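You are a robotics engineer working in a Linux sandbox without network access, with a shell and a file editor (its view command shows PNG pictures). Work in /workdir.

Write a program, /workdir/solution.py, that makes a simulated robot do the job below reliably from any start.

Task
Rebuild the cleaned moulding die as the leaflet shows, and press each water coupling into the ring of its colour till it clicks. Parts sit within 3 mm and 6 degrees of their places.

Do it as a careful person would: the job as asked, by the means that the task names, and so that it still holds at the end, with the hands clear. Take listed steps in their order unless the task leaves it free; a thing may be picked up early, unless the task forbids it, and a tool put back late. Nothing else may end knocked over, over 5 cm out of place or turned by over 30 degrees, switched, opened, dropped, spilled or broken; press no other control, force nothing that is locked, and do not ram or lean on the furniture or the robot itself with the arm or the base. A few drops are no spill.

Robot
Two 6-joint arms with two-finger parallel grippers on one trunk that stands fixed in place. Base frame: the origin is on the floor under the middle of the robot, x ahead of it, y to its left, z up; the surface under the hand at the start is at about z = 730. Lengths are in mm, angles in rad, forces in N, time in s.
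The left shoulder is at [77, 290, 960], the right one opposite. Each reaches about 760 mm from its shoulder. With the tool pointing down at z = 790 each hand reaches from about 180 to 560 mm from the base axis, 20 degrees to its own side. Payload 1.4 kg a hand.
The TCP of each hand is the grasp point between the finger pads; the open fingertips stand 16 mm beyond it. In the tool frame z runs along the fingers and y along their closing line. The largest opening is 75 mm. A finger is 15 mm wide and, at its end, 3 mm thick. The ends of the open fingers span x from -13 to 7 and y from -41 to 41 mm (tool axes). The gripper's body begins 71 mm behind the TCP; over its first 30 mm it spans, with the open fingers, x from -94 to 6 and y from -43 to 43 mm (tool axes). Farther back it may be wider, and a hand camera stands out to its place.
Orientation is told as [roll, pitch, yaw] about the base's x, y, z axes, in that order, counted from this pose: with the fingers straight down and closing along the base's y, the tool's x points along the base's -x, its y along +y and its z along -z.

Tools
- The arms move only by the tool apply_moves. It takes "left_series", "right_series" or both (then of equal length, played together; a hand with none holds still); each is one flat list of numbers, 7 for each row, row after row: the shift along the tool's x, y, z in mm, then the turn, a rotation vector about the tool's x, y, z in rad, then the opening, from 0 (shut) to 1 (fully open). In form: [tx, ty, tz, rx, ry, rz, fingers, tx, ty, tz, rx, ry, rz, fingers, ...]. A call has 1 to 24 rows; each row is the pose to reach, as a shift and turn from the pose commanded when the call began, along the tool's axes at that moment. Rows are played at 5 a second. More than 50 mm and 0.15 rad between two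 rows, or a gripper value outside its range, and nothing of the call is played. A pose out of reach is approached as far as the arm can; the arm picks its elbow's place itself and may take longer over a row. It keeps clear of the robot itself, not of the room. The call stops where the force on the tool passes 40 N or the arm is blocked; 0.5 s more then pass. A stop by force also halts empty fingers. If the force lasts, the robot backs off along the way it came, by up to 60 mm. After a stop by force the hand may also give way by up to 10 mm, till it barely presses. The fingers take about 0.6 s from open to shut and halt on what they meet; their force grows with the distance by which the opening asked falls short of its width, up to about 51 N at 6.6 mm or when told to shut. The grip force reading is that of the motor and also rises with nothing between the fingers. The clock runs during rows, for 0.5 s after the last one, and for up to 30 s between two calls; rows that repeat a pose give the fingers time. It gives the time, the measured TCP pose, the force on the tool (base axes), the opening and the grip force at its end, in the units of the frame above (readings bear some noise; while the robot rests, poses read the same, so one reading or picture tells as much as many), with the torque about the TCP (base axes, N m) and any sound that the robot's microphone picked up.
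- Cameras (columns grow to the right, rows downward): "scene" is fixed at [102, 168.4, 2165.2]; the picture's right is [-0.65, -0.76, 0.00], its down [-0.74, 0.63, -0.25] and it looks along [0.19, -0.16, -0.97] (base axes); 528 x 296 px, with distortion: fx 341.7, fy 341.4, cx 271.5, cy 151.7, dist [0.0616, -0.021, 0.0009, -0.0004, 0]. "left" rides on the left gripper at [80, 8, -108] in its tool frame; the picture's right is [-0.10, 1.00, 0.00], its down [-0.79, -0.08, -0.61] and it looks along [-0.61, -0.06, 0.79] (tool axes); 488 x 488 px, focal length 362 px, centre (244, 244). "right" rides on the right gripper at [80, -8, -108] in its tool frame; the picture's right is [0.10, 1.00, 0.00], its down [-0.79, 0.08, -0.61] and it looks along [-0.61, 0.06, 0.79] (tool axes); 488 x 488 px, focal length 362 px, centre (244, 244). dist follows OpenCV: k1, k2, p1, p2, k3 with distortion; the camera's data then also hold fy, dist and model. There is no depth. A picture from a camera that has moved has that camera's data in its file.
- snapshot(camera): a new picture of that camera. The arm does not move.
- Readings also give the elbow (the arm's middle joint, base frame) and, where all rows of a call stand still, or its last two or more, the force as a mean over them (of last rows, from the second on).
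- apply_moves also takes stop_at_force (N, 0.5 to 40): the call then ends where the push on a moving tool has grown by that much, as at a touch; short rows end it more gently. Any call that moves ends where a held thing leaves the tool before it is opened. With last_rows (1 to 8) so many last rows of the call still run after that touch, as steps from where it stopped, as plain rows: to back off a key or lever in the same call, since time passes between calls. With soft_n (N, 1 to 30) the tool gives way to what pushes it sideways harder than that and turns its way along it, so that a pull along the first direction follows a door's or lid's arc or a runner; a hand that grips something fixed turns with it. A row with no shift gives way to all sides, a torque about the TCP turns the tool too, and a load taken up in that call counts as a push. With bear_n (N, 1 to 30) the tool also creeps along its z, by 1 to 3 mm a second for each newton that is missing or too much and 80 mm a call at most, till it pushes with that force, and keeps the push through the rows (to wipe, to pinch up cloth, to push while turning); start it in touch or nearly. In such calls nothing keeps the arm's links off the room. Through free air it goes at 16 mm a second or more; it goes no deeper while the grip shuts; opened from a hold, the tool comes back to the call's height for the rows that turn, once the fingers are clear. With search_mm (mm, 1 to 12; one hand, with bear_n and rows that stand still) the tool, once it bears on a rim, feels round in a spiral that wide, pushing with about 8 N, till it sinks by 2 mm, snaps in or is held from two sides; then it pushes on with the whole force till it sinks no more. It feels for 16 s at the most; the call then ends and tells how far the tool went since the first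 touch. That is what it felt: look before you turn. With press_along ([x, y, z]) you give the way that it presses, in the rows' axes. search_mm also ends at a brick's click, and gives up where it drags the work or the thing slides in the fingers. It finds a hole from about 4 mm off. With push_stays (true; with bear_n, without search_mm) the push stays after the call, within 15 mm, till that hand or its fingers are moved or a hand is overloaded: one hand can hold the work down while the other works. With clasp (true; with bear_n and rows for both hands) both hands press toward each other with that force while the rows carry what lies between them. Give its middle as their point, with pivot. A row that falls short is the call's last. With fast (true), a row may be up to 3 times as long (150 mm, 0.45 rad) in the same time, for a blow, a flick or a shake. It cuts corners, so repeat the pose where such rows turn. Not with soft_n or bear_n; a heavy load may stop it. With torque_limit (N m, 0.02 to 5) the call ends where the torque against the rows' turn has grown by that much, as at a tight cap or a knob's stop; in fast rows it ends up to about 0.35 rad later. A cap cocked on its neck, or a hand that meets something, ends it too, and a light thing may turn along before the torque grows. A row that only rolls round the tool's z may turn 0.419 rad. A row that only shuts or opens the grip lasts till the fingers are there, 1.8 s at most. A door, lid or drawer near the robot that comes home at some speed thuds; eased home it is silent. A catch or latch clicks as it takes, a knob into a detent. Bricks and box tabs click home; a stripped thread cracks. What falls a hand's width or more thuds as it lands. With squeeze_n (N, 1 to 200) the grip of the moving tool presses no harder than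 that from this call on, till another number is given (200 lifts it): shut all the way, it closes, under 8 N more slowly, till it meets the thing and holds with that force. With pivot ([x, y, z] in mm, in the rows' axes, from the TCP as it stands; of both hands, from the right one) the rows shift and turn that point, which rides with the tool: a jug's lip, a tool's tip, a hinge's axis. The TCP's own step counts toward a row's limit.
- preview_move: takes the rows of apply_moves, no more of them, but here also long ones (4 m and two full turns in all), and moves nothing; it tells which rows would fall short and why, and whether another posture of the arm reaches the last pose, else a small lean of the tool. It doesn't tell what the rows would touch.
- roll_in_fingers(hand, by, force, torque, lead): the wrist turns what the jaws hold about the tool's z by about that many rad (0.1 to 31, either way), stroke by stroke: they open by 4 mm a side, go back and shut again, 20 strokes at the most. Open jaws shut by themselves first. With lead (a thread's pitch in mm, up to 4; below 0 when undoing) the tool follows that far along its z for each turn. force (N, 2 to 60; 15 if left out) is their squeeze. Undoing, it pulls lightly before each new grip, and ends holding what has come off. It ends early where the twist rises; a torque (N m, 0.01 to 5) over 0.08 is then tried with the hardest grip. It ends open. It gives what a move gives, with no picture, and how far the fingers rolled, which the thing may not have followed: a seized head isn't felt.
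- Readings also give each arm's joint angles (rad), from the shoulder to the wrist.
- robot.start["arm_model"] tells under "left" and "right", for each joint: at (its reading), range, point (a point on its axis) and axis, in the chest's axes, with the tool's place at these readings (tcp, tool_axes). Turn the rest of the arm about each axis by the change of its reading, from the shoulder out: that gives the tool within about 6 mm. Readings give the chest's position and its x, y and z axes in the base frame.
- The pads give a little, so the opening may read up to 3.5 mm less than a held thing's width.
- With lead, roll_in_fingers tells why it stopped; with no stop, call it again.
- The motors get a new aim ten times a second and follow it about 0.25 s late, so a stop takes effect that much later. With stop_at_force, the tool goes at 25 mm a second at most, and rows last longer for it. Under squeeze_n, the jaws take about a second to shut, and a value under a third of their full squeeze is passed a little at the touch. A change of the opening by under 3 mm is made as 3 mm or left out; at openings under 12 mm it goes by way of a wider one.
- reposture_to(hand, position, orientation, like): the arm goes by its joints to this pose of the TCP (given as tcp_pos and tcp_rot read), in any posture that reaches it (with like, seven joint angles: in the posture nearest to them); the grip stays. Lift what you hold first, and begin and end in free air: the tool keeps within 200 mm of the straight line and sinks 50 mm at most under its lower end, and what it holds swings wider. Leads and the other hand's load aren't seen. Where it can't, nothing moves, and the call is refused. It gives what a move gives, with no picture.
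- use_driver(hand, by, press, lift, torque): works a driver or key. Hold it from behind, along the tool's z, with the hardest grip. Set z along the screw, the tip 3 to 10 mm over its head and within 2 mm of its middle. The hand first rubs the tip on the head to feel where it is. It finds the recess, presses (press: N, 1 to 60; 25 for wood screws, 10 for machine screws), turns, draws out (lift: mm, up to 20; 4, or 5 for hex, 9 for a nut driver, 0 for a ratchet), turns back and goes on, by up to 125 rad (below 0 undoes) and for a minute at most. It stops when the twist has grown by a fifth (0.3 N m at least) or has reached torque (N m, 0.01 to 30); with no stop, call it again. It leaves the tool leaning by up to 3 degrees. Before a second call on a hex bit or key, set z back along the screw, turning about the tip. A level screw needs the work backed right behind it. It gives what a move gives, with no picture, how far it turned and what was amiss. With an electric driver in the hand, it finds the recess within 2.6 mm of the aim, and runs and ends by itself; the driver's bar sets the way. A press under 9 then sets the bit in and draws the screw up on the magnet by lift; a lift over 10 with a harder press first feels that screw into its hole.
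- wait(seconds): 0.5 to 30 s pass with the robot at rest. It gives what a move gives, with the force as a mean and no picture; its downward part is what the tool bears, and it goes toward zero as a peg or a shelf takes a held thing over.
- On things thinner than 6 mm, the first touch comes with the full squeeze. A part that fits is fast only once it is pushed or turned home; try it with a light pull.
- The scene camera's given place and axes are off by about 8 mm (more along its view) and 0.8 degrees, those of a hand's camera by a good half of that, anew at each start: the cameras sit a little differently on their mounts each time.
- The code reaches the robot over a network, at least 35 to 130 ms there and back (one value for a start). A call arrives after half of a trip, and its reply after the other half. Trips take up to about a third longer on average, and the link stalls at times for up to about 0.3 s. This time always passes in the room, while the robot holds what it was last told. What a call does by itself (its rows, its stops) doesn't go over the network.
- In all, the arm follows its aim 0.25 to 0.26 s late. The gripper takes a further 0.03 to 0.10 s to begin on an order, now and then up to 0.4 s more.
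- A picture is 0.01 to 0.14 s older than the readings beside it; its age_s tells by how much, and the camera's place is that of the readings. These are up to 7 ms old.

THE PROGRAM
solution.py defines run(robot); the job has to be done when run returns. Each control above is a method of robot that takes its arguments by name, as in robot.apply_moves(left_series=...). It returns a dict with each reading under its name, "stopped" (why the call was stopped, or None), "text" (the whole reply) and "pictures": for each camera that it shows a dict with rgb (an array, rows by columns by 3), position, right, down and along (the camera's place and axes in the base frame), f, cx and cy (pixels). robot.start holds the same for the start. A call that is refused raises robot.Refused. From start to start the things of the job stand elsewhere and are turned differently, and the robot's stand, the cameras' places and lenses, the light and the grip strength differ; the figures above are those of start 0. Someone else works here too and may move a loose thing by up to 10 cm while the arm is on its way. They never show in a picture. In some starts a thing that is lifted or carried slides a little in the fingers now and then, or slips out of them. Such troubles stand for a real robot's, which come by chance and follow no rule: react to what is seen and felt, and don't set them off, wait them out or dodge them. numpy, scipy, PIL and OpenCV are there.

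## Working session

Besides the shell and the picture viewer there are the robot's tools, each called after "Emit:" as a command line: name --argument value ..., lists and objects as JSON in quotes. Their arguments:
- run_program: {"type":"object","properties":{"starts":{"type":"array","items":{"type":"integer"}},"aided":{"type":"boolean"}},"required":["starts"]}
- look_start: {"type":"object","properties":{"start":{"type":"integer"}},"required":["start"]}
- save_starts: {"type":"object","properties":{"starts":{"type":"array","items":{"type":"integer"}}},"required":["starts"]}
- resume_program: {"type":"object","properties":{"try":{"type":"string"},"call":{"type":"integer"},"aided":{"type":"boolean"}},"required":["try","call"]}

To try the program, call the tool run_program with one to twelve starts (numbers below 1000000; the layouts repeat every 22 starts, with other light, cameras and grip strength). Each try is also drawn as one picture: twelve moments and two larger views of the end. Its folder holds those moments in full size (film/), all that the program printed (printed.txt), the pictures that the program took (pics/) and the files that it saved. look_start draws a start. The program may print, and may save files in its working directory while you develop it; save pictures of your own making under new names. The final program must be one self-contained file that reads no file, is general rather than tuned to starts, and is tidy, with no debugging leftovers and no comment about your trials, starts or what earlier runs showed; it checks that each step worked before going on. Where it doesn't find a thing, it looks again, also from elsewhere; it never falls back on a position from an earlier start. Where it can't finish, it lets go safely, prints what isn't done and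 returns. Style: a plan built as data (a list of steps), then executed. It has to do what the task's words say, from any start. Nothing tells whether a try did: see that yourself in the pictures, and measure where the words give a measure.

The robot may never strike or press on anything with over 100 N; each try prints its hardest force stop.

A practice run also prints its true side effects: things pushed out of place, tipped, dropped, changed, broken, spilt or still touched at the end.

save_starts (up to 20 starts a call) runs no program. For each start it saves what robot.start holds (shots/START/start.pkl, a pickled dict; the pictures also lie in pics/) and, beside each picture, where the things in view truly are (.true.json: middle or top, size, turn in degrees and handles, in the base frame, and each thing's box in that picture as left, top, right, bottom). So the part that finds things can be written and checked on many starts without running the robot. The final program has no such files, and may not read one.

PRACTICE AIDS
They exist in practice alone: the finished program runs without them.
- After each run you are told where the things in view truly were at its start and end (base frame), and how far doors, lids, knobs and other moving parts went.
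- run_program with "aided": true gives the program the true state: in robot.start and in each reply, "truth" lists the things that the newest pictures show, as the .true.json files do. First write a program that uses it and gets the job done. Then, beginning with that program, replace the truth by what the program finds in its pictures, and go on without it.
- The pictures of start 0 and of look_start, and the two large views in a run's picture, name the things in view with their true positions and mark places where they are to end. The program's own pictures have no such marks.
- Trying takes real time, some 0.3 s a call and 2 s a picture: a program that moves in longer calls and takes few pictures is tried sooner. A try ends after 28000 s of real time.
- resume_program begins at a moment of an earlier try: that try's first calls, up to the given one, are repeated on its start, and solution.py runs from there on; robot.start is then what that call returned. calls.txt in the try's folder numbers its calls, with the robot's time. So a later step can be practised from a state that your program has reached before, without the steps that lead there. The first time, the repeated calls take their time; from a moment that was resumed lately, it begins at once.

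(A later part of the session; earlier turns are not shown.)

```bash
cd /workdir && cat src/l_job.py
```

```text
# -------------------------------------------------------------------- the job

@dataclass(frozen=True)
class Step:
    """A part goes depth mm deep into the hole at (x, y), whose mouth is at the given height."""

    name: str
    x: float
    y: float
    depth: float
    mouth: float = 0.0
    click: bool = False


PLAN = [*(Step(f"{metal} insert", 0, y, 16) for metal, y in (("copper", 60), ("steel", 0), ("brass", -60))),
        *(Step("short core pin", -12, y, 15, 14) for y in (-60, 0, 60)),
        *(Step("tall core pin", 12, y, 15, 14) for y in (-60, 0, 60)),
        *(Step("lock block", 0, y, 15) for y in (108, -108)),
        Step("sprue bush", -54, 0, 18),
        *(Step(f"{colour} water coupling", x, y, 12, click=True) for colour, x, y in RINGS),
        *(Step("thick guide pillar" if r > 8 else "guide pillar", x, y, 20) for x, y, r in PILLAR_HOLES)]

# Views of the die that calibrate an arm: distance, heading, lean and roll of the hand.
FIRST_LOOKS = [(400, 0.3, 0.3, 0), (300, 1.1, 0.1, 0.25), (280, 0.5, 0.55, 0), (290, -0.8, 0.1, -0.3),
               (270, -0.5, 0.5, 0.3), (280, 0.2, -0.15, 0), (280, 1.0, 0.3, -0.35)]
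NEAR_CORNER, FAR_CORNER = (250, 540), (320, 640)       # of the regions in which parts are sought
TIPS = np.array([1.0, 0, 10])


def unexplored():
    """Heights that allow for anything on the bench and for the leaflet behind it."""
    x, y = Heights.grid()
    leaflet = np.minimum(TABLE + (x - 115) * 1.96, 230) * (np.abs(y) < 330)
    return Heights(np.maximum(45, leaflet).astype(np.float32))


class Job:
    def __init__(self, robot):
        self.base = frame(p=[-428, -20, TABLE - BENCH_HEIGHT])
        self.arms = [Arm(robot, side, self.base) for side in ("left", "right")]
        self.bench, self.active, self.views = Bench([step.name for step in PLAN]), self.arms[1], []
        self.explored, self.fast = False, False

    # Getting about

    def heights(self, without=None):
        return self.bench.heights(without) if self.explored else unexplored()

    def park(self):
        arm, self.active = self.active, None
        if arm:
            arm.go(arm.cal.base @ frame(tool_axes(0.5 * arm.sign, 0.1), [280, 470 * arm.sign, 930]), self.heights())

    def go(self, arm, tool, load=None):
        """Moves an arm to a frame, with the other one out of its way; False if no way is found."""
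        if self.active is not arm:
            self.park()
        self.active = arm
        return arm.go(tool, self.heights(load.part), load.points) if load else arm.go(tool, self.heights())

    # Looking

    def calibrate(self, arm):
        """Learns from pictures of the die where the arm and its camera truly are."""
        arm.cal.base, views, target = self.base, [], 15 * arm.sign * EY
        for distance, heading, lean, roll in FIRST_LOOKS * 2:
            if len(arm.cal.samples) == len(FIRST_LOOKS):
                break
            tools = viewpoints(arm, target, distance + steps(-40, 40, 40), self.heights(), steps(-0.2, 0.6, 0.1),
                               [roll * arm.sign], 30 if views else 45)
            wanted = tool_axes(arm.radial(target) + heading * arm.sign, lean, roll * arm.sign)
            unlike = norm(turn_of(tools[:, :3, :3] @ wanted.T))
            unlike += np.abs(norm(apply(tools, arm.cal.mount()[:3, 3]) - target) - distance) / 200
            if not any(self.go(arm, tool) for tool in tools[np.argsort(unlike)[:4]]):
                continue
            view = arm.look()
            guess, covariance = view.camera, find_die(view)
            if covariance is None:
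                continue
            if not self.views + views:
                error, spot = view.camera @ inv(guess), view.ground(view.lens.centre, 0)
                arm.cal.base = (frame(turn(turn_of(error[:3, :3]) * EZ), spot)
                                @ frame(p=-apply(inv(error), spot) * [1, 1, 0]) @ self.base)
            arm.cal.learn(*view.readings, view.camera, covariance)
            views.append(view)
        if len(views) < 4:
            raise Trouble(f"the {arm.side} camera does not find the die")
        fingers = View(np.mean([view.rgb for view in views], 0), arm.lens, arm.cal.mount(), np.full(arm.lens.size, 255, np.uint8))
        covariance = align_camera(fingers, finger_outline(), (8, 5, 3, 2, 2), (3, 0.01))[2]
        arm.cal.learn_mount(fingers.camera, covariance)
        self.base = arm.cal.foot(arm.cal.x)
        return views

    def look_over(self, arm, x, y, count, distances):
        """Pictures of the bench at these spots, from many sides."""
        spots = np.c_[x, y, 0 * x]
        spots[:, 2] = self.bench.ground.at(spots) + 10
        tools = viewpoints(arm, spots[::len(spots) // 35 + 1], distances, self.heights())
        return [self.bench.look(arm) for tool in tour(arm, tools, spots, self.bench.heights(), count) if self.go(arm, tool)]

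    def look_over_side(self, arm, corner, count):
        x, y = combinations(np.arange(-220, corner[0] - 35, 30), np.arange(-30, corner[1] - 20, 30) * arm.sign)
        beside = (np.abs(x) > 80) | (np.abs(y) > 130) | self.explored
        arm.opening = OPENING
        return self.look_over(arm, x[beside], y[beside], count, [270, 340])

    def survey(self):
        """Calibrates both arms and finds all the parts."""
        for arm in self.arms:
            views = self.calibrate(arm)
            views += self.look_over_side(arm, NEAR_CORNER, 12)
            arm.cal.local = np.eye(4)
            for view in views:
                view.camera = arm.cal.tool(*view.readings) @ arm.cal.mount()
                self.bench.align(view, False, self.bench.things())
            balance(views)
            self.views += views
        bench = self.bench
        bench.furniture = find_furniture(self.views)
        bench.ground = bench.ground.plus(bench.furniture)
        bench.search(self.views, [TABLE_FRONT, -NEAR_CORNER[1]], NEAR_CORNER)
        self.explored, self.views = True, []

    def search_near(self, arm, lost, place=None):
        """Looks afresh round a part that is not as it should be, and finds again what is missing."""
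        bench, spot, reach = self.bench, lost.middle[:2], 130
        x, y = combinations(*[c + steps(-reach, reach, 26) for c in spot])
        near = (np.hypot(x - spot[0], y - spot[1]) < reach) & (x > TABLE_FRONT) & (x < 260)
        arm.opening = OPENING
        views = self.look_over(arm, x[near], y[near], 6, [220, 290])
        views += self.look_over(arm, *[c + steps(-12, 12, 12) for c in spot], 3, [160, 200])
        bench.loose.remove(lost)
        known, hints = list(bench.loose), [lost] + ([Thing(lost.shape, place.pose, lost.name)] if place else [])
        bench.search(views, np.maximum(spot - reach - 20, [TABLE_FRONT, -620]), spot + reach + 20, hints)
        for part in bench.loose:
            part.examined |= part not in known and norm(part.middle[:2] - spot) < 15

    def search_all(self):
        """Looks over the whole bench again, as far as the arms reach."""
        views = [view for arm in self.arms for view in self.look_over_side(arm, FAR_CORNER, 15)]
        self.bench.search(views, [TABLE_FRONT, -FAR_CORNER[1]], FAR_CORNER)

    # Carrying

    def clear_above(self, arm, tool, direction, least, load=None):
        """The nearest frame back along a direction at which the hand can shake without touching anything."""
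        points = hand_points(arm.opening, arm.cal.mount())
        points = np.vstack([hand_points(load.width, arm.cal.mount()), load.points]) if load else points
        tools = shifted(tool, steps(least, least + 90, 3)[:, None] * direction)
        clear = self.heights(load and load.part).grown(6).headroom(apply(tools, points)) > 9
        return tools[clear.argmax() if clear.any() else -1]

    def let_go(self, arm, opening):
        """Opens the fingers and draws the hand up."""
        with contextlib.suppress(Trouble):
            arm.relax()
        with contextlib.suppress(Trouble):
            arm.grip(opening)
            arm.slide(self.clear_above(arm, arm.aim, way_out(arm.aim), 25), 6)

    def take(self, move):
        """Grips a part; None if it turns out not to be as the move assumes."""
        part, arm, before = move.part, move.arm, move.part.pose
        arm.opening = min(move.width + 2 * move.play, OPENING)
        hover = self.clear_above(arm, move.tool, way_out(move.tool), 25)
        if not self.go(arm, hover):
            return None
        view = self.bench.look(arm)
        if not self.bench.confirm(part, view) or not self.bench.confirm_turn(part, view):
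            self.search_near(arm, part)
            return None
        if norm(difference(part.pose, before) * [1, 1, 1, 20, 20, 20]) > 3.5:
            return None
        hover, tool = part.pose @ inv(before) @ np.array([hover, move.tool])
        arm.settle(hover, TIPS)
        if not arm.approach(tool, TIPS, 2.2, way_out(tool)) or arm.miss(TIPS)[2] < -4.5:
            raise Trouble(f"something is in the way at the {part.name}")
        for _ in range(3):
            if arm.miss(TIPS)[2] < -0.8:
                arm.creep(tool, TIPS)
        shift = apply(inv(arm.tool), part.middle) - move.held[:3, 3]
        load = Load(part, shifted(move.held, shift * [1, 0, 1]), move.width)
        arm.grip(0)
        if not -4.5 < arm.gap - move.width < 2.5:
            raise Trouble(f"the grip on the {part.name} is not as it should be")
        arm.point = load.held[:3, 3]
        return load

    def lift(self, arm, load):
        """Lifts a part clear of what is round it; False if it does not follow a light pull."""
        arm.bear(weight(load.part.shape))
        start, clear = arm.tool, self.clear_above(arm, arm.aim, EZ, 0, load)
        for rise in (12, 22):
            if clear[2, 3] - start[2, 3] > 8 and arm.tool[2, 3] - start[2, 3] < 5:
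                arm.slide(shifted(start, rise * EZ), 4)
        if arm.miss(arm.point)[2] > 15:
            return False
        arm.slide(shifted(clear, max(arm.aim[2, 3] - clear[2, 3], 0) * EZ), 6)
        return True

    def choose_put(self, arm, load, places, room, inertia):
        """The place and the tool's frame there that suit the way a part is held; it may be let go early."""
        grips, options = Grips([load.held], [load.width], [0]), [(np.inf, None, None)]
        for place in places:
            heights = [0] if place.click else [0, 1.5, 3, 5, 8] if place.depth else [0, 1.5, 3]
            i, early = combinations(np.arange(len(place.poses)), heights)
            poses = shifted(place.poses[i], early[:, None] * EZ)
            tools = poses @ inv(load.held)
            risks = rate(arm, poses, grips, room)[0][:, 0] + place.putting(grips)[i, 0] + 0.12 * early
            risks += inertia * np.abs(arm.cal.joints(tools) - arm.posture).max(1)
            options.append((risks.min(), place, tools[risks.argmin()]))
        return min(options, key=lambda option: option[0])[1:]

    def bring(self, arm, load, place):
        """Brings a part to rest just above a place, or else above any free one: (the place, the tool's frame there)."""
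        room, part, looked, settled = self.bench.room(load.part), load.part, False, False
        for tries_left in range(7, -1, -1):
            place, tool = self.choose_put(arm, load, [place] if place else [], room, 1.5 if looked else 0.15)
            if not place:
                place, tool = self.choose_put(arm, load, stages(part.shape, self.bench.parts(part)), room, 0.15)
            if not place:
                break
            hover = self.clear_above(arm, tool, EZ, place.depth + 13, load)
            off = difference(hover, arm.tool)
            if looked and (norm(off[:2]) < 5 and norm(off[3:]) < 0.08 or not tries_left):
                if not settled:
                    arm.settle(hover, load.tip)
                if settled or not place.tight or not tries_left:
                    return place, tool
                settled = True
            elif looked and norm(off[:2]) < 15 and norm(off[3:]) < 0.2:
                arm.slide(shifted(hover, max(arm.aim[2, 3] - hover[2, 3], 0) * EZ))
                settled = False
            elif self.go(arm, shifted(hover, max(70 - (hover @ arm.cal.mount())[2, 3], 0) * EZ), load):
                looked, settled = True, False
            else:
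                looked = False
                continue
            load.measure(arm, self.bench.look(arm, load))
        raise Trouble(f"there is no place for the {part.name} as it is held")

    def enter(self, arm, load, tool, place):
        """Lowers a part into a tight hole; as long as it lands on the rim, it tries the likeliest spot that is left."""
        def lowered(depth):
            return shifted(tool, [*spot, place.mouth - depth - bottom[2]])

        def reached():
            return place.mouth - apply(arm.tool, load.tip)[2]

        def caught(at):
            return 0.85 * np.exp(-(norm(spots - at[..., None, :]) / 1.3) ** 4)

        bottom, light = apply(tool, load.tip), arm.force
        spots = np.column_stack(combinations(*[steps(-3.5, 3.5, 0.5)] * 2))
        sight_line = unit((bottom - apply(tool, arm.cal.mount()[:3, 3]))[:2])
        odds = (1 + (spots ** 2).sum(1) - 0.5 * (spots @ sight_line) ** 2) ** -2.5
        for _ in range(8):
            spot = spots[(caught(spots) @ odds).argmax()]
            if not arm.approach(lowered(-1.5), load.tip, 1.6):
                break
            arm.slide(lowered(8), 2)
            if reached() < 4.5:
                arm.bear(light - 2.5, 3)
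            if reached() > 4.5:
                full = place.mouth - bottom[2]
                arm.slide(lowered(full + 1), 3, light)
                if reached() < full - 1.5:
                    arm.bear(light - 4, 4)
                return
            odds *= 1 - caught((apply(arm.tool, load.tip) - bottom)[:2])
            arm.slide(lowered(-11), 5, light)
        raise Trouble(f"the {load.part.name} does not go in")

    def press(self, arm, load):
        """Pushes straight down, harder and harder, till it clicks."""
        clicks = arm.clicks
        with contextlib.suppress(Stopped):
            for force in (6, 11, *range(14, 33, 2)):
                if arm.clicks == clicks:
                    arm.bear(-force)
            arm.bear(0.0, 6)
        if arm.clicks == clicks:
            raise Trouble(f"the {load.part.name} does not click")
        self.fast = True

    def put(self, arm, load, place):
        """Puts a part down; the place that it went to."""
        place, tool = self.bring(arm, load, place)
        if place.tight:
            self.enter(arm, load, tool, place)
        else:
            arm.creep(tool, load.tip)
        if place.click:
            self.press(arm, load)
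        load.part.pose = frame((place.pose if place.slack else tool @ load.held)[:3, :3], place.pose[:3, 3])
        return place

    def deliver(self, arm, load, place):
        """Takes a gripped part to a place, or to a free one if that fails; None if it is left anywhere else."""
        for place in [place] * 2 + [None] * 2:
            try:
                if self.lift(arm, load):
                    return self.put(arm, load, place)
                self.fast = True
                return None
            except Dropped:
                raise
            except Trouble as trouble:
                print(trouble)
        points = np.vstack([hand_points(load.width, arm.cal.mount()), load.points])
        arm.creep(shifted(arm.aim, -self.heights(load.part).headroom(apply(arm.tool, points)) * EZ), load.tip)
        return None

    def carry(self, move):
        """Makes one move of a part, and then sees where the part is."""
        part, arm, load, place = move.part, move.arm, None, None
        try:
            load = self.take(move)
            if not load:
                return
            place = self.deliver(arm, load, move.place)
        except Trouble as trouble:
            print(trouble)
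        if load and not place:
            part.pose = arm.tool @ load.held
        self.let_go(arm, move.width + (10 if load else 2 * move.play))
        if not place or not self.bench.confirm(part, self.bench.look(arm), place):
            self.search_near(arm, part, place or load and move.place)

    # The steps

    def seat(self, step):
        """The place at which a step's part belongs; a pin's hole is where its insert has come to lie."""
        shape, spot = SHAPES[step.name], np.array([step.x, step.y, step.mouth], float)
        for part in self.bench.fitted:
            for x, y, _ in getattr(part.shape, "holes", ()):
                off = apply(part.pose, [x, y, part.shape.half[2]]) - spot
                spot += np.clip(off, -0.5, 0.5) * [0.6, 0.6, 0] * (norm(off) < 5)
        return Place(shape, frame(p=spot + (shape.half[2] - step.depth) * EZ), step.depth, click=step.click)

    def choose_move(self, parts, seat):
        """The first move of whichever part is easiest to bring to a seat, or None."""
        bench, moves = self.bench, []
        for staged in (False, True):
            for part in parts:
                between = stages(part.shape, bench.parts(part)) if staged else []
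                moves.append(first_move(self.arms, part, [seat], between, bench.room(part)))
            if any(move and move.risk < 1.7 for move in moves):
                break
        return min(filter(None, moves), key=lambda move: move.risk, default=None)

    def make_room(self, part):
        """A move that puts aside a neighbour which makes picking a part risky, or None."""
        def risk(*without):
            return min(picks_of(self.arms, part, bench.room(part, *without))[0].min(), 9.0)

        bench = self.bench
        near = [other for other in bench.loose if other is not part and norm(other.middle - part.middle) < 150]
        now = risk()
        if now < 1.5 or now < risk(*near) + 1.2:
            return None
        for other in sorted(near, key=lambda other: risk(other) + norm(other.middle - part.middle) / 200):
            places = [place for place in stages(other.shape, bench.parts(other))
                      if not over_die(place.pose[:3, 3]) and norm(place.pose[:3, 3] - part.middle) > 120
                      and place.pose[2, 2] > other.pose[2, 2] - 0.5]
            move = first_move(self.arms, other, places, [], bench.room(other)) if places else None
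            if move and move.risk < now + 0.5:
                return move
        return None

    def next_move(self, name, seat):
        """What to do next to get a part of this name to a seat; one that is on the die already comes first."""
        parts = [part for part in self.bench.loose if part.name == name]
        on_die = [part for part in parts if over_die(part.middle)]
        move = self.choose_move(on_die, seat) or self.choose_move([part for part in parts if part not in on_die], seat)
        asides = (self.make_room(part) for part in ([move.part] if move else parts))
        return next(filter(None, asides), move)

    def fit(self, step):
        """Carries out one step; whether its part is seen in its place."""
        bench, seat, searches = self.bench, self.seat(step), 0
        for arm in self.arms:
            arm.refused.clear()
        for _ in range(18):
            move, self.fast = self.next_move(step.name, seat), False
            if move:
                self.carry(move)
            elif searches < 2:
                searches += 1
                self.search_all()
            else:
                break
            if (self.fast or not step.click) and bench.accept(step.name, seat):
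                return True
        return False


def run(robot):
    job = Job(robot)
    job.survey()
    for step in PLAN:
        if not job.fit(step):
            print("not done:", step.name)
    job.park()
```

```bash
cd /workdir && cat src/g_wsearch.py src/k_bench.py
```

```text
SURE = 0.66


def attitudes(shape):
    """Groups of ways in which a shape may rest on the bench, the likeliest first."""
    if isinstance(shape, Turned):
        headings = about(EZ, np.arange(20) * np.pi / 10)
        tilted = [np.concatenate([headings @ about(EY, tilt) for tilt in tilts])
                  for tilts in ([np.pi / 2], [0.3], [1.3, 1.9], [0.7, 1.0])]
        return [np.eye(3)[None], *tilted, DOWN[None]]
    headings = about(EZ, np.arange(16) * np.pi / 16)
    tilted = [R @ headings for R in turn(np.array([EX, EY, -EX, -EY]) * 0.33)]
    return [headings, *tilted, headings @ turn(EX * np.pi / 2), headings @ turn(EY * np.pi / 2)]


def twins(part):
    """Other names and poses that fill much the same space, so that only edges tell them from this one."""
    if isinstance(part.shape, Turned):
        turns = [DOWN]
    elif part.shape.holes:
        turns = [turn(EZ * np.pi / 2), DOWN, DOWN @ turn(EZ * np.pi / 2)]
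    else:
        turns = [*about(EY, np.arange(1, 4) * np.pi / 2)]
    kin = [name for name in SHAPES if name != part.name and "pillar" in name and "pillar" in part.name]
    return [(part.name, part.pose @ frame(R)) for R in turns] + [(name, part.pose) for name in kin]


def racked(shape):
    """Poses in those holes of the racks that take this shape."""
    if isinstance(shape, Box):
        return []
    stem = shape.z[shape.r.argmax()]
    return [frame(p=[*(rack.middle[:2] + (x, y)), max(MAT + rack.shape.height - stem, MAT + shape.height / 2)])
            for rack in RACKS for x, y, r in rack.shape.holes if r >= shape.r[1]]


def guesses(votes, shape, rotations, ground, count):
    """Resting poses, well apart, at which a shape agrees best with the colours seen."""
    colour = max(set(shape.core[1]) - {"brass"} or {"brass"})
    thick = cv2.blur(votes.share[colour].max(0).astype(np.float32), (2 * int(shape.half.min() / 4) + 1,) * 2)
    spots = np.argwhere(thick > 0.25)
    spots = spots[np.argsort(-thick[tuple(spots.T)])[:5000]] * votes.pitch + votes.low[:2]
    spots = np.c_[spots, np.zeros(len(spots))]
    skin = shape.skin(max(4.0, shape.reach / 3))
    batches = []
    for R in rotations:
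        points = skin @ R.T
        under = points[points[:, 2] < points[:, 2].min() + 25]
        resting = frame(R, spots - ground.headroom(spots[:, None] + under)[:, None] * EZ)
        scores = votes.agreement(shape, resting)
        best = np.argsort(-scores)[:300]
        batches.append((resting[best], scores[best]))
    poses, scores = joined(batches)
    chosen = []
    while len(chosen) < count and len(scores) and scores.max() > 0.06:
        chosen.append(poses[scores.argmax()])
        apart = norm(poses[:, :2, 3] - chosen[-1][:2, 3]) > 0.6 * shape.reach
        poses, scores = poses[apart], scores[apart]
    return chosen


def knob_evidence(part, views, others):
    """From -1 to 1: how much more grooved a coupling looks at its upper end than at its lower one."""
    grooves = [[1.5], [1.5]]
    for view in views:
        eye, hiding = apply(inv(part.pose), view.eye), in_the_way(view, part, others)
        for end, found in zip((1, -1), grooves):
            z, angle = np.meshgrid(1 + end * steps(11.5, 16.5, 0.5), np.arctan2(eye[1], eye[0]) + steps(-0.9, 0.9, 0.2))
            points = apply(part.pose, np.stack([4.4 * np.cos(angle), 4.4 * np.sin(angle), z], -1).reshape(-1, 3))
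            if -0.75 < end * unit(eye)[2] < 0.87 and view.sees(points, hiding).mean() > 0.9:
                tone = view.tones(view.project(points)).reshape(z.shape + (3,)).mean((0, 2))
                found.append(np.abs(tone[:-4] - 2 * tone[2:-2] + tone[4:]).max())
    return float(np.clip(np.log(np.mean(grooves[0]) / np.mean(grooves[1])), -1, 1))


def hole_evidence(part, views, others):
    """From -1 to 1: how much better an insert's top shows holes where it should than a quarter turn from there."""
    points, tangents = joined([circle(x, y, part.shape.half[2], r, 12) for x, y, r in part.shape.holes])
    rims = [[1.5], [1.5]]
    for view in views:
        hiding = in_the_way(view, part, others)
        for pose, found in zip(part.pose @ frame(about(EZ, [0, np.pi / 2])), rims):
            seen = view.sees(apply(pose, points), hiding)
            if unit(view.eye - part.middle) @ pose[:3, 2] > 0.35 and seen.mean() > 0.4:
                pixels, normals = view.normals(apply(pose, points[seen]), tangents[seen] @ pose[:3, :3].T)
                found.append(np.minimum(view.edges(pixels, normals, 2)[1], 12).mean())
    return float(np.clip(np.log(np.mean(rims[0]) / np.mean(rims[1])), -1, 1))


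def details(part, views, others):
    """What the small marks that tell which way round a part is add to the merit of its pose."""
    if "coupling" in part.name:
        return 0.06 * (knob_evidence(part, views, others) - 0.6) - 0.1 * (part.pose[2, 2] < -0.8)
    return 0.1 * (hole_evidence(part, views, others) - 1) if "insert" in part.name else 0.0


def overlaps(thing, others):
    def inside(a, b):
        return (b.distance(apply(a.pose, a.shape.core[0])) < -0.5).mean() > 0.1

    return any(inside(thing, other) or inside(other, thing) for other in others
               if norm(other.middle - thing.middle) < other.shape.reach + thing.shape.reach)


class Search:
    """A search for parts in a region: colours suggest where they are, and edges decide."""

    def __init__(self, views, known, ground, low, high):
        self.views, self.known, self.solid = views, known, [thing for thing in known if thing not in [DIE] + RACKS]
        self.votes = Votes(views, [*low, TABLE + 1], [*high, 56], 2.0, known + BACKDROPS)
        self.ground, self.narrowed = ground, Heights(cv2.erode(ground.cells, np.ones((5, 5), np.uint8)))
        self.rivals, self.sure, self.hints = [], [], []

    def judge(self, name, pose, views):
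        """The part fitted from this pose, with its merit."""
        part, others = Thing(SHAPES[name], pose, name), self.known + self.sure
        tilt = 0.003 if abs(pose[2, 2]) > 0.9999 else 0.1
        count, share, _ = fit_thing(part, views, others, (6, 4, 3, 2), [4, 4, 3, tilt, tilt, 0.2])
        skin = apply(part.pose, part.shape.skin(3.0))
        above, sunk = max(self.ground.headroom(skin), 0), max(-self.narrowed.headroom(skin), 0)
        seats = racked(part.shape) + [hint.pose for hint in self.hints]
        afloat = min([above + sunk] + [norm(seat[:3, 3] - part.middle) for seat in seats])
        if above + sunk < 2:
            part.pose = shifted(part.pose, (sunk - above) * EZ)
        part.merit = (share * count / (count + 25) + 0.5 * min(self.votes.agreement(part.shape, part.pose), 0.45)
                      + 0.03 * (part.pose[2, 2] - np.clip(afloat - 1.5, 0, 5)) + details(part, views, others) - 0.02)
        return part

    def weigh(self, name, pose):
        """The likeliest readings of what lies near this pose."""
        part, others, boxy = Thing(SHAPES[name], pose), self.known + self.sure, isinstance(SHAPES[name], Box)
        views = best_views(self.views, part, others, 7)
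        best = self.judge(name, pose, views)
        if best.merit < SURE:
            axis = pose[:3, np.abs(pose[2, :3]).argmax()] if boxy else EZ
            angles = steps(-1.5, 1.5, 0.14) if boxy else np.unique(steps(-0.3, 0.3, 0.15) * (abs(pose[2, 2]) < 1))
            span = steps(-0.42 * part.shape.reach, 0.42 * part.shape.reach, 2.1)
            pose = scan(part, views[:5], others, about(axis, angles), np.column_stack(combinations(span, span, [0])))
            best = max(best, self.judge(name, pose, views), key=lambda part: part.merit)
        return [best] + [self.judge(*twin, views) for twin in twins(best) if best.merit > 0.3]

    def choose(self, wanted):
        """The best readings that go together; less proof is asked of a part where it is expected."""
        chosen = []
        for part in sorted(self.rivals, key=lambda part: -part.merit):
            expected = any(hint.name == part.name and norm(hint.middle - part.middle) < 5
                           and hint.pose[:3, 2] @ part.pose[:3, 2] > 0.97 for hint in self.hints)
            if (part.merit > (0.37 if expected else 0.5) and sum(c.name == part.name for c in chosen) < wanted.count(part.name)
                    and not overlaps(part, chosen if expected else chosen + self.solid)):
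                chosen.append(part)
        return chosen

    def find(self, wanted, hints=()):
        """Readings for the names in a list, as far as they are found; hints are parts where they may well be."""
        def complete(name):
            return sum(part.name == name for part in self.sure) == wanted.count(name)

        def consider(name, pose):
            tried = self.weigh(name, pose)
            self.rivals += tried
            self.sure = [part for part in self.choose(wanted) if part.merit > SURE]
            return max(part.merit for part in tried) > SURE

        self.hints = hints
        for hint in hints:
            consider(hint.name, hint.pose)
        for rank in range(7):
            for name, shape in SHAPES.items():
                if complete(name) or rank >= len(attitudes(shape)):
                    continue
                poses = [pose for pose in racked(shape) if rank == 0 and self.votes.agreement(shape, pose) > 0.1]
                patience = len(poses) + (11 if rank == 0 else 4)
                for pose in poses + guesses(self.votes, shape, attitudes(shape)[rank], self.narrowed, 20):
                    if patience > 0 and not complete(name) and not overlaps(Thing(shape, pose), self.sure):
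                        patience -= not consider(name, pose)
        return self.choose(wanted)


# ------------------------------------------------------ keeping track of things

class Bench:
    """What is known of the things on the bench."""

    def __init__(self, names):
        self.names, self.furniture, self.loose, self.fitted = names, [], [], []
        self.ground = bare_bench()

    def parts(self, without=None):
        return [part for part in self.loose + self.fitted if part is not without]

    def things(self, without=None):
        return [DIE] + RACKS + self.furniture + self.parts(without)

    def heights(self, without=None):
        return self.ground.plus(self.parts(without))

    def room(self, *without):
        return Room(self.ground.plus(self.fitted), [part for part in self.loose if part not in without])

    def missing(self):
        """The names of the parts whose places are not known."""
        return list((Counter(self.names) - Counter(part.name for part in self.loose + self.fitted)).elements())

    def search(self, views, low, high, hints=()):
        """Checks the loose parts in a region against new views, and seeks those that are missing."""
        hints = list(hints)
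        for part in [part for part in self.loose if (low < part.middle[:2]).all() and (part.middle[:2] < high).all()]:
            others, trial = self.things(part), Thing(part.shape, part.pose)
            count, share, _ = fit_thing(trial, best_views(views, part, others, 5), others, (3, 2), [1, 1, 1, 0.02, 0.02, 0.04])
            if 0 < share < 0.45 and count / share > 80:
                self.loose.remove(part)
                hints.append(part)
        if self.missing():
            self.loose += Search(views, self.things(), self.heights(), low, high).find(self.missing(), hints)

    def align(self, view, roughly, blockers):
        """Sets a view's camera right by the landmarks in it: (points matched, covariance)."""
        guess = view.camera
        reaches, spread = ((8, 6, 4, 3, 2, 2), (3.0, 0.01)) if roughly else ((3, 2, 2), (0.7, 0.002))
        count, share, covariance = align_camera(view, landmarks([part.middle for part in self.fitted]), reaches, spread, blockers)
        if count > 60 and share > 0.55:
            return count, covariance
        view.camera = guess
        return 0, None

    def look(self, arm, load=None):
        """Takes a picture, and corrects the arm's calibration by it."""
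        arm.cal.local = np.eye(4)
        view, blockers = arm.look(), self.things(load and load.part)
        if load:
            self.align(view, True, blockers + [Thing(load.part.shape, arm.tool @ load.held)])
        else:
            count, covariance = self.align(view, True, blockers)
            if count:
                arm.cal.learn(*view.readings, view.camera, covariance)
            if count < 150:
                view.camera = arm.tool @ arm.cal.mount()
                self.align(view, False, blockers)
        arm.cal.local = view.camera @ inv(arm.tool @ arm.cal.mount())
        return view

    def confirm(self, part, view, place=None):
        """Whether a view shows a loose part about where it should be; if so, its pose is set right."""
        if place and place.tight:
            turns, shifts, spread = np.eye(3)[None], steps(-1, place.depth, 0.7)[:, None] * EZ, [0.4, 0.4, 2, 0.01, 0.01, 0.02]
        else:
            upright = isinstance(part.shape, Turned) and part.pose[2, 2] > 0.995
            x, y = combinations(steps(-7, 7, 1), steps(-7, 7, 1))
            turns, shifts = about(EZ, [0] if upright else steps(-0.3, 0.3, 0.075)), np.c_[x, y, 0 * x]
            spread = [4, 4, 0.4, 0.012, 0.012, 0.1]
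        near, far = two_fits(part, view, self.things(part), turns, shifts, spread)
        seen, share = far if far[1] > max(near[1], 0.55) else near
        if share < (0.55 if isinstance(part.shape, Box) else 0.42) or place and place.tight and not place.holds(seen):
            return False
        part.pose = seen
        return True

    def confirm_turn(self, part, view):
        """Whether a close view agrees with which way round a part is taken to be; a plain mistake is put right."""
        def merit(trial):
            count, share, _ = fit_thing(trial, [view], others, (5, 4, 3, 2, 2), [4, 4, 0.4, 0.012, 0.012, 0.1])
            return share * min(1, count / 30) + details(trial, [view], others)

        others = self.things(part)
        trials = [Thing(SHAPES[name], pose, name) for name, pose in [(part.name, part.pose)] + twins(part) if name == part.name]
        leads = np.array([merit(trial) for trial in trials])
        leads -= leads[0]
        if leads.max() > 0.12:
            part.pose = trials[leads.argmax()].pose
        return part.examined or not 0 < leads.max() < 0.12

    def accept(self, name, seat):
        """Whether a part of this name sits at a seat; it then counts as fitted."""
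        for part in self.loose:
            if part.name == name and seat.holds(part.pose):
                self.loose.remove(part)
                self.fitted.append(part)
                part.pose = shifted(part.pose, (seat.pose[2, 3] - part.middle[2]) * EZ)
                return True
        return False


def two_fits(thing, view, others, turns, shifts, spread):
    """A fit from the thing's pose, and one from the best of a scan: each (pose, share of edges seen)."""
    fits = []
    for pose in (thing.pose, scan(thing, [view], others, turns, shifts)):
        trial = Thing(thing.shape, pose)
        count, share, _ = fit_thing(trial, [view], others, (5, 4, 3, 2, 2), spread)
        fits.append((trial.pose, share * min(1, count / 30)))
    return fits


class Load:
    """A part in a hand: its frame in tool axes, and the width at which it is held."""

    def __init__(self, part, held, width):
        self.part, self.held, self.width = part, held, width

    @property
    def points(self):
        return apply(self.held, self.part.shape.skin(6.0))

    @property
    def tip(self):
        return apply(self.held, -self.part.shape.half[2] * EZ)

    def measure(self, arm, view):
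        """Corrects how the part sits between the fingers, as far as a view shows it clearly."""
        mount = arm.cal.mount()
        close = View(view.rgb, arm.lens, mount, arm.lens.free(mount, arm.gap, True))
        across = unit(cross(EY, self.held[:3, 3] - close.eye))
        near, far = two_fits(Thing(self.part.shape, self.held), close, [], about(EY, steps(-0.3, 0.3, 0.05)),
                             steps(-7, 7, 0.7)[:, None] * across, [0.6, 0.4, 0.6, 0.005, 0.012, 0.005])
        held, share = far if far[1] > max(near[1] + 0.15, 0.62) else near
        if share > 0.58:
            self.held = held
```

```bash
cd /workdir && cat src/h_arm.py src/i_look.py
```

```text
# -------------------------------------------------------------- moving an arm

ROWS_PER_CALL = 24
FRICTION = 1e-3 * np.array([4, 10.5, 9, 7, 3, 4])       # rad, by which the joints trail their command
TREMBLE = 0.018 * np.array([0.6, 1, -1, 1, 1, 1])       # rad, a little more than the joints stick


class Trouble(Exception):
    """Something did not go as planned."""


class Stopped(Trouble):
    """An arm did not get where it was told to go."""


class Dropped(Trouble):
    """A hand that should hold a part is empty."""


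def trunk_room(tools, shoulder):
    """How far the hand, at frames in the base frame, stays from the robot's cross-beam and its own foot."""
    points = apply(tools, [[0, 0, 0], [-44, 0, -70], [-44, 0, -220], [80, 0, -108]])
    beam = np.hypot(np.maximum(points[..., 0] - 145, 0), points[..., 2] - 840) - [72, 96, 126, 48]
    return np.minimum(beam, norm(points[..., :2] - shoulder[:2]) - [135, 160, 150, 100]).min(-1)


class Arm:
    """One arm, moved in world coordinates through its calibration."""

    def __init__(self, robot, side, base):
        self.robot, self.side, self.sign = robot, side, 1 if side == "left" else -1
        self.reply, self.chain = robot.start, Chain(robot.start, side)
        picture = robot.start["pictures"][side]
        self.lens = Lens(picture)
        self.cal = Calibration(self.chain, inv(self.read) @ picture_frame(picture), base)
        self.posture = self.command = self.q            # where the joints should be, and what they are told
        self.trim, self.trend = np.zeros((2, 6))        # what they are told on top, and which way they last went
        self.force, self.point = 0.0, np.zeros(3)       # the upward force (N) that a point of the tool exerts
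        self.opening, self.in_step, self.refused, self.clicks = OPENING, True, [], 0

    def reading(self, name):
        return np.array(self.reply[f"{self.side}_{name}"], float)

    @property
    def read(self):
        return frame(Rotation.from_euler("xyz", self.reading("tcp_rot")).as_matrix() @ DOWN, self.reading("tcp_pos"))

    @property
    def q(self):
        return self.chain.inverse(self.read)

    @property
    def gap(self):
        return float(self.reading("finger_gap"))

    @property
    def tool(self):
        return self.cal.tool(self.q, self.trend)

    @property
    def aim(self):
        """Where the tool was last told to be."""
        return self.cal.tool(self.posture)

    @property
    def foot(self):
        return apply(self.cal.foot(self.cal.x), self.chain.shoulder)

    def radial(self, point):
        return np.arctan2(*(point - self.foot).T[1::-1])

    def rows(self, commands):
        moves = inv(self.chain.forward(self.command)) @ self.chain.forward(commands)
        turns = turn_of(moves[:, :3, :3])
        for before, after in zip(turns, turns[1:]):
            if norm(after - before) > np.pi:
                after -= 2 * np.pi * unit(after)
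        table = np.c_[moves[:, :3, 3], turns, np.full(len(moves), self.opening / OPENING)]
        return {f"{self.side}_series": table.ravel().tolist()}

    def send(self, commands):
        """Gives the joints their commands, one a row."""
        while len(commands):
            count = max(1, (np.abs(commands[:ROWS_PER_CALL] - self.command).sum(1) < 2.5).cumprod().sum())
            self.reply = self.robot.apply_moves(**self.rows(commands[:count]))
            self.command, commands, text = commands[count - 1], commands[count:], self.reply["text"]
            self.clicks += bool(re.search("heard.*(snap|click)", text))
            if self.reply["stopped"] or "out of reach" in text:
                self.lose_command()
                kind = Dropped if "left the tool" in text else Stopped
                raise kind(f"{self.side} arm: {(self.reply['stopped'] or 'out of reach').split(';')[0]}")
            if self.opening == 0 and self.gap < 3:
                self.posture = self.q
                raise Dropped(f"the {self.side} hand is empty")

    def play(self, postures, force=None, shake=None):
        """Goes through postures, one a row, while the force changes evenly.

        Each joint is told more by what friction and force take from it.
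        """
        postures, force = np.asarray(postures), self.force if force is None else force
        trends = np.array(list(itertools.accumulate(np.diff([self.posture, *postures], axis=0) / 0.002,
                                                    lambda trend, step: np.clip(trend + step, -1, 1), initial=self.trend)))
        forces = np.linspace(self.force, force, len(postures) + 1)[1:, None]
        commands = postures + self.trim + forces * self.chain.give(postures, self.point)
        self.force, self.posture, self.trend = force, postures[-1], trends[-1] * (shake is None)
        self.send(commands + (trends[1:] * FRICTION if shake is None else shake))

    def bear(self, force, rows=2):
        """Changes the upward force, where the tool stands."""
        self.play([self.posture] * rows, force)

    def relax(self):
        """Takes off whatever the joints push with."""
        self.posture, self.trend = self.q, np.zeros(6)
        self.bear(0.0)

    def lose_command(self):
        """After the robot has stopped by itself, the measured pose has to stand in for the commanded one."""
        self.posture = self.command = self.q
        self.force, self.trim, self.trend, self.in_step = 0.0, np.zeros(6), np.zeros(6), False

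    def regain_command(self):
        tool = self.chain.forward(self.command)
        with contextlib.suppress(self.robot.Refused):
            self.reply = self.robot.reposture_to(
                hand=self.side, position=tool[:3, 3].tolist(), like=self.reading("joint angles").tolist(),
                orientation=Rotation.from_matrix(tool[:3, :3] @ DOWN).as_euler("xyz").tolist())
            self.in_step = True

    def way(self, start, end, pace):
        """Postures along a line in joint space, at most pace mm apart."""
        ends = self.chain.forward(np.linspace(start, end, 9))
        moves = difference(ends[1:], ends[:-1])
        count = 8 * max(norm(moves[:, :3]).max() / pace, norm(moves[:, 3:]).max() / 0.12)
        return np.linspace(start, end, int(max(count, np.abs(end - start).max() / 0.13)) + 2)[1:]

    def line(self, start, end, pace):
        """Postures along a straight line between two frames."""
        move = difference(end, start)
        count = int(max(norm(move[:3]) / pace, norm(move[3:]) / 0.08)) + 1
        return self.cal.joints(nudged(start, np.arange(1, count + 1)[:, None] / count * move))

    def slide(self, tool, pace=5.0, force=None):
        """Moves along a straight line."""
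        self.play(self.line(self.aim, tool, pace), force)

    def go(self, tool, heights, load=np.zeros((0, 3))):
        """Travels to a frame over whatever stands in the way; False if no way is found."""
        if not self.in_step:
            self.regain_command()
        for across in itertools.islice(self.routes(tool, heights, load), 5):
            postures = [*self.line(self.aim, across[0], 20)]
            for q in self.cal.joints(across[1:]):
                postures += [postures[-1], *self.way(postures[-1], q, 25 if len(load) else 40)]
            postures += [postures[-1]] * 2 + [*self.line(across[-1], tool, 15)] + [self.cal.joints(tool)] * 2
            some = np.array(postures)[np.linspace(0, len(postures) - 1, 20).astype(int)]
            if "fall short" not in self.robot.preview_move(**self.rows(some))["text"]:
                self.trim = np.zeros(6)
                try:
                    self.play(postures)
                    return True
                except Stopped as trouble:
                    print(trouble)
                    break
        self.refused.append(tool)
        return False

    def tremble(self):
        """Comes to rest with a dying shake, which frees the joints from their friction."""
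        swings = np.repeat(np.linspace(1, 0, 10) * (-1.0) ** np.arange(10), 2)
        self.play([self.posture] * len(swings), shake=swings[:, None] * TREMBLE)

    def miss(self, point):
        """What a point of the tool lacks of being where it should be."""
        return apply(self.aim, point) - apply(self.tool, point)

    def make_up(self, nudge):
        """Tells the joints that much more from now on."""
        self.trim = self.trim + self.cal.joints(nudged(self.aim, nudge)) - self.cal.joints(self.aim)

    def settle(self, tool, point):
        """Brings a point of the tool to rest where this frame has it."""
        self.slide(tool, 10)
        for _ in range(3):
            self.tremble()
            if norm(self.miss(point) * [1, 1, 0.2]) < 1.2:
                break
            self.make_up(0.7 * difference(self.aim, self.tool))

    def creep(self, tool, point):
        """Steers a point of the tool down along a straight line in small steps; False if something holds it up."""
        for posture in self.line(self.aim, tool, 3):
            self.play([posture])
            if self.miss(point)[2] < -7:
                return False
            self.make_up(np.r_[np.clip(0.45 * self.miss(point), -1, 1), 0, 0, 0])
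        return True

    def approach(self, tool, point, within, back=EZ):
        """Creeps to a frame, and again from a little farther back as long as it ends too far aside."""
        for tries_left in (2, 1, 0):
            if not self.creep(tool, point):
                return False
            if norm(self.miss(point)[:2]) < within or not tries_left:
                return True
            self.slide(shifted(tool, 11 * back))

    def grip(self, opening, rows=3):
        self.opening = float(np.clip(opening, 0, OPENING))
        self.send(np.array([self.command] * rows))

    def look(self):
        picture = self.robot.snapshot(camera=self.side)["pictures"][self.side]
        mount = self.cal.mount()
        view = View(picture["rgb"], self.lens, self.tool @ mount, self.lens.free(mount, self.gap))
        view.readings = self.q, self.trend
        return view

    def can_reach(self, tools, least=0.05):
        """Whether the joints have room at these frames, the hand is clear of the robot and none was refused."""
        room = trunk_room(inv(self.cal.foot(self.cal.x)) @ tools, self.chain.shoulder)
        good = (self.cal.margin(tools) > least) & (room > 0)
        close = good & (room < 60)
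        if close.any():
            good[close] = trunk_room(self.chain.forward(self.cal.joints(tools[close])), self.chain.shoulder) > 0
        for refused in self.refused if least > 0 else []:
            good &= (norm(tools[:, :3, 3] - refused[:3, 3]) > 60) | ((tools[:, :3, :3] * refused[:3, :3]).sum((1, 2)) < 2.9)
        return good

    def ascent(self, tool, level):
        """Frames on the way from this one up to a level: straight up as far as the arm reaches, then drawn in."""
        upright = shifted(tool, steps(0, max(level - tool[2, 3], 0), 5)[:, None] * EZ)
        reached = (self.cal.margin(upright) > 0.01).cumprod().sum()
        if reached == len(upright):
            return upright[-1:]
        drawn = shifted(upright[-1], steps(10, 120, 10)[:, None] * unit((self.foot - tool[:3, 3]) * [1, 1, 0]))
        return np.array([upright[max(reached - 1, 0)], drawn[(self.cal.margin(drawn) > 0.03).argmax()]])

    def routes(self, tool, heights, load):
        """Yields the frames to pass between rising from here and sinking to a frame, no higher than needed."""
        start, points = self.aim, np.vstack([hand_points(max(self.opening, self.gap), self.cal.mount()), load])
        heights, bearing = heights.grown(8), (self.radial(start[:3, 3]) + self.radial(tool[:3, 3])) / 2
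        middle = frame(tool_axes(bearing, 0.15), self.foot + 330 * (turn(bearing * EZ) @ EX))
        for at_ends, level in itertools.product((13, 3, -np.inf), (-20, 5, 30, 50, 70, 90, 110, 135, 160)):
            up, down = self.ascent(start, level), self.ascent(tool, level)[::-1]
            middle[2, 3] = max(level, 100)
            for across in (np.array([*up, *down]), np.array([*up, middle, *down])):
                corners = self.cal.joints(across)
                passed = self.cal.tool(np.linspace(corners[:-1], corners[1:], 50, axis=1))
                room, main = heights.headroom(apply(passed, points)), slice(len(up) - 1, len(passed) + 1 - len(down))
                if (self.can_reach(np.concatenate(passed[main])[3:], 0.0 if at_ends == 13 else -0.05).all()
                        and room[main].min() > 13 and room.min() > at_ends):
                    yield across


# ---------------------------------------------------------- where to look from

def viewpoints(arm, targets, distances, heights, leans=(-0.25, 0.0, 0.25, 0.5), rolls=(0.0,), room=25):
    """Tool frames in reach and clear of things that put one of the targets before the fingertips."""
    targets = np.atleast_2d(targets)
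    index, distance, yaw, lean, roll = combinations(np.arange(len(targets)), distances, np.linspace(-1.5, 1.5, 9), leans, rolls)
    axes, mount = tool_axes(arm.radial(targets[index]) + yaw, lean, roll), arm.cal.mount()
    spot = mount[:3, 3] + distance[:, None] * (mount[:3, :3] @ unit([0, -0.28, 1]))
    tools = frame(axes, targets[index] - (axes @ spot[..., None])[..., 0])
    tools = tools[arm.can_reach(tools, 0.1)]
    return tools[heights.headroom(apply(tools, hand_points(OPENING, mount)[::3])) > room]


def sight(arm, tools, points, heights):
    """For each frame and point: how sharply the camera would see it, and from which direction."""
    cameras = tools @ arm.cal.mount()
    local = apply(inv(cameras), points)
    rays = cameras[:, None, :3, 3] - points
    sharp = (sample(arm.lens.free(arm.cal.mount(), OPENING), arm.lens.project(local * [1.08, 1.08, 1])) > 0) * (local[..., 2] > 60)
    rays, distance = unit(rays), norm(rays)
    for along in (6, 14, 24, 36, 50, 70, 95):
        passing = points + along * rays
        sharp = sharp * (passing[..., 2] > heights.at(passing))
    return sharp * np.clip(rays[..., 2] * 2.5 - 0.5, 0, 1) * 250 / np.maximum(distance, 200), rays


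def tour(arm, tools, points, heights, count, earlier=()):
    """Yields frames, one after the other, that add most to seeing the points from many sides."""
    sharp, rays = sight(arm, tools, points, heights)
    worth = sharp.copy()

    def discount(seen, directions):
        alike = np.exp(((rays * directions).sum(-1) - 1) / 0.09)
        worth[:] *= 1 - np.minimum(seen, 1) * (0.35 + 0.6 * alike)

    for view in earlier:
        discount(view.sees(points) * 250 / norm(view.eye - points), unit(view.eye - points))
    for _ in range(min(count, len(tools))):
        travel = np.abs(arm.cal.joints(tools) - arm.posture).max(1)
        best = np.argmax(worth.sum(1) * (1 - 0.06 * travel))
        yield tools[best]
        discount(sharp[best], rays[best])
        worth[best] = 0
```

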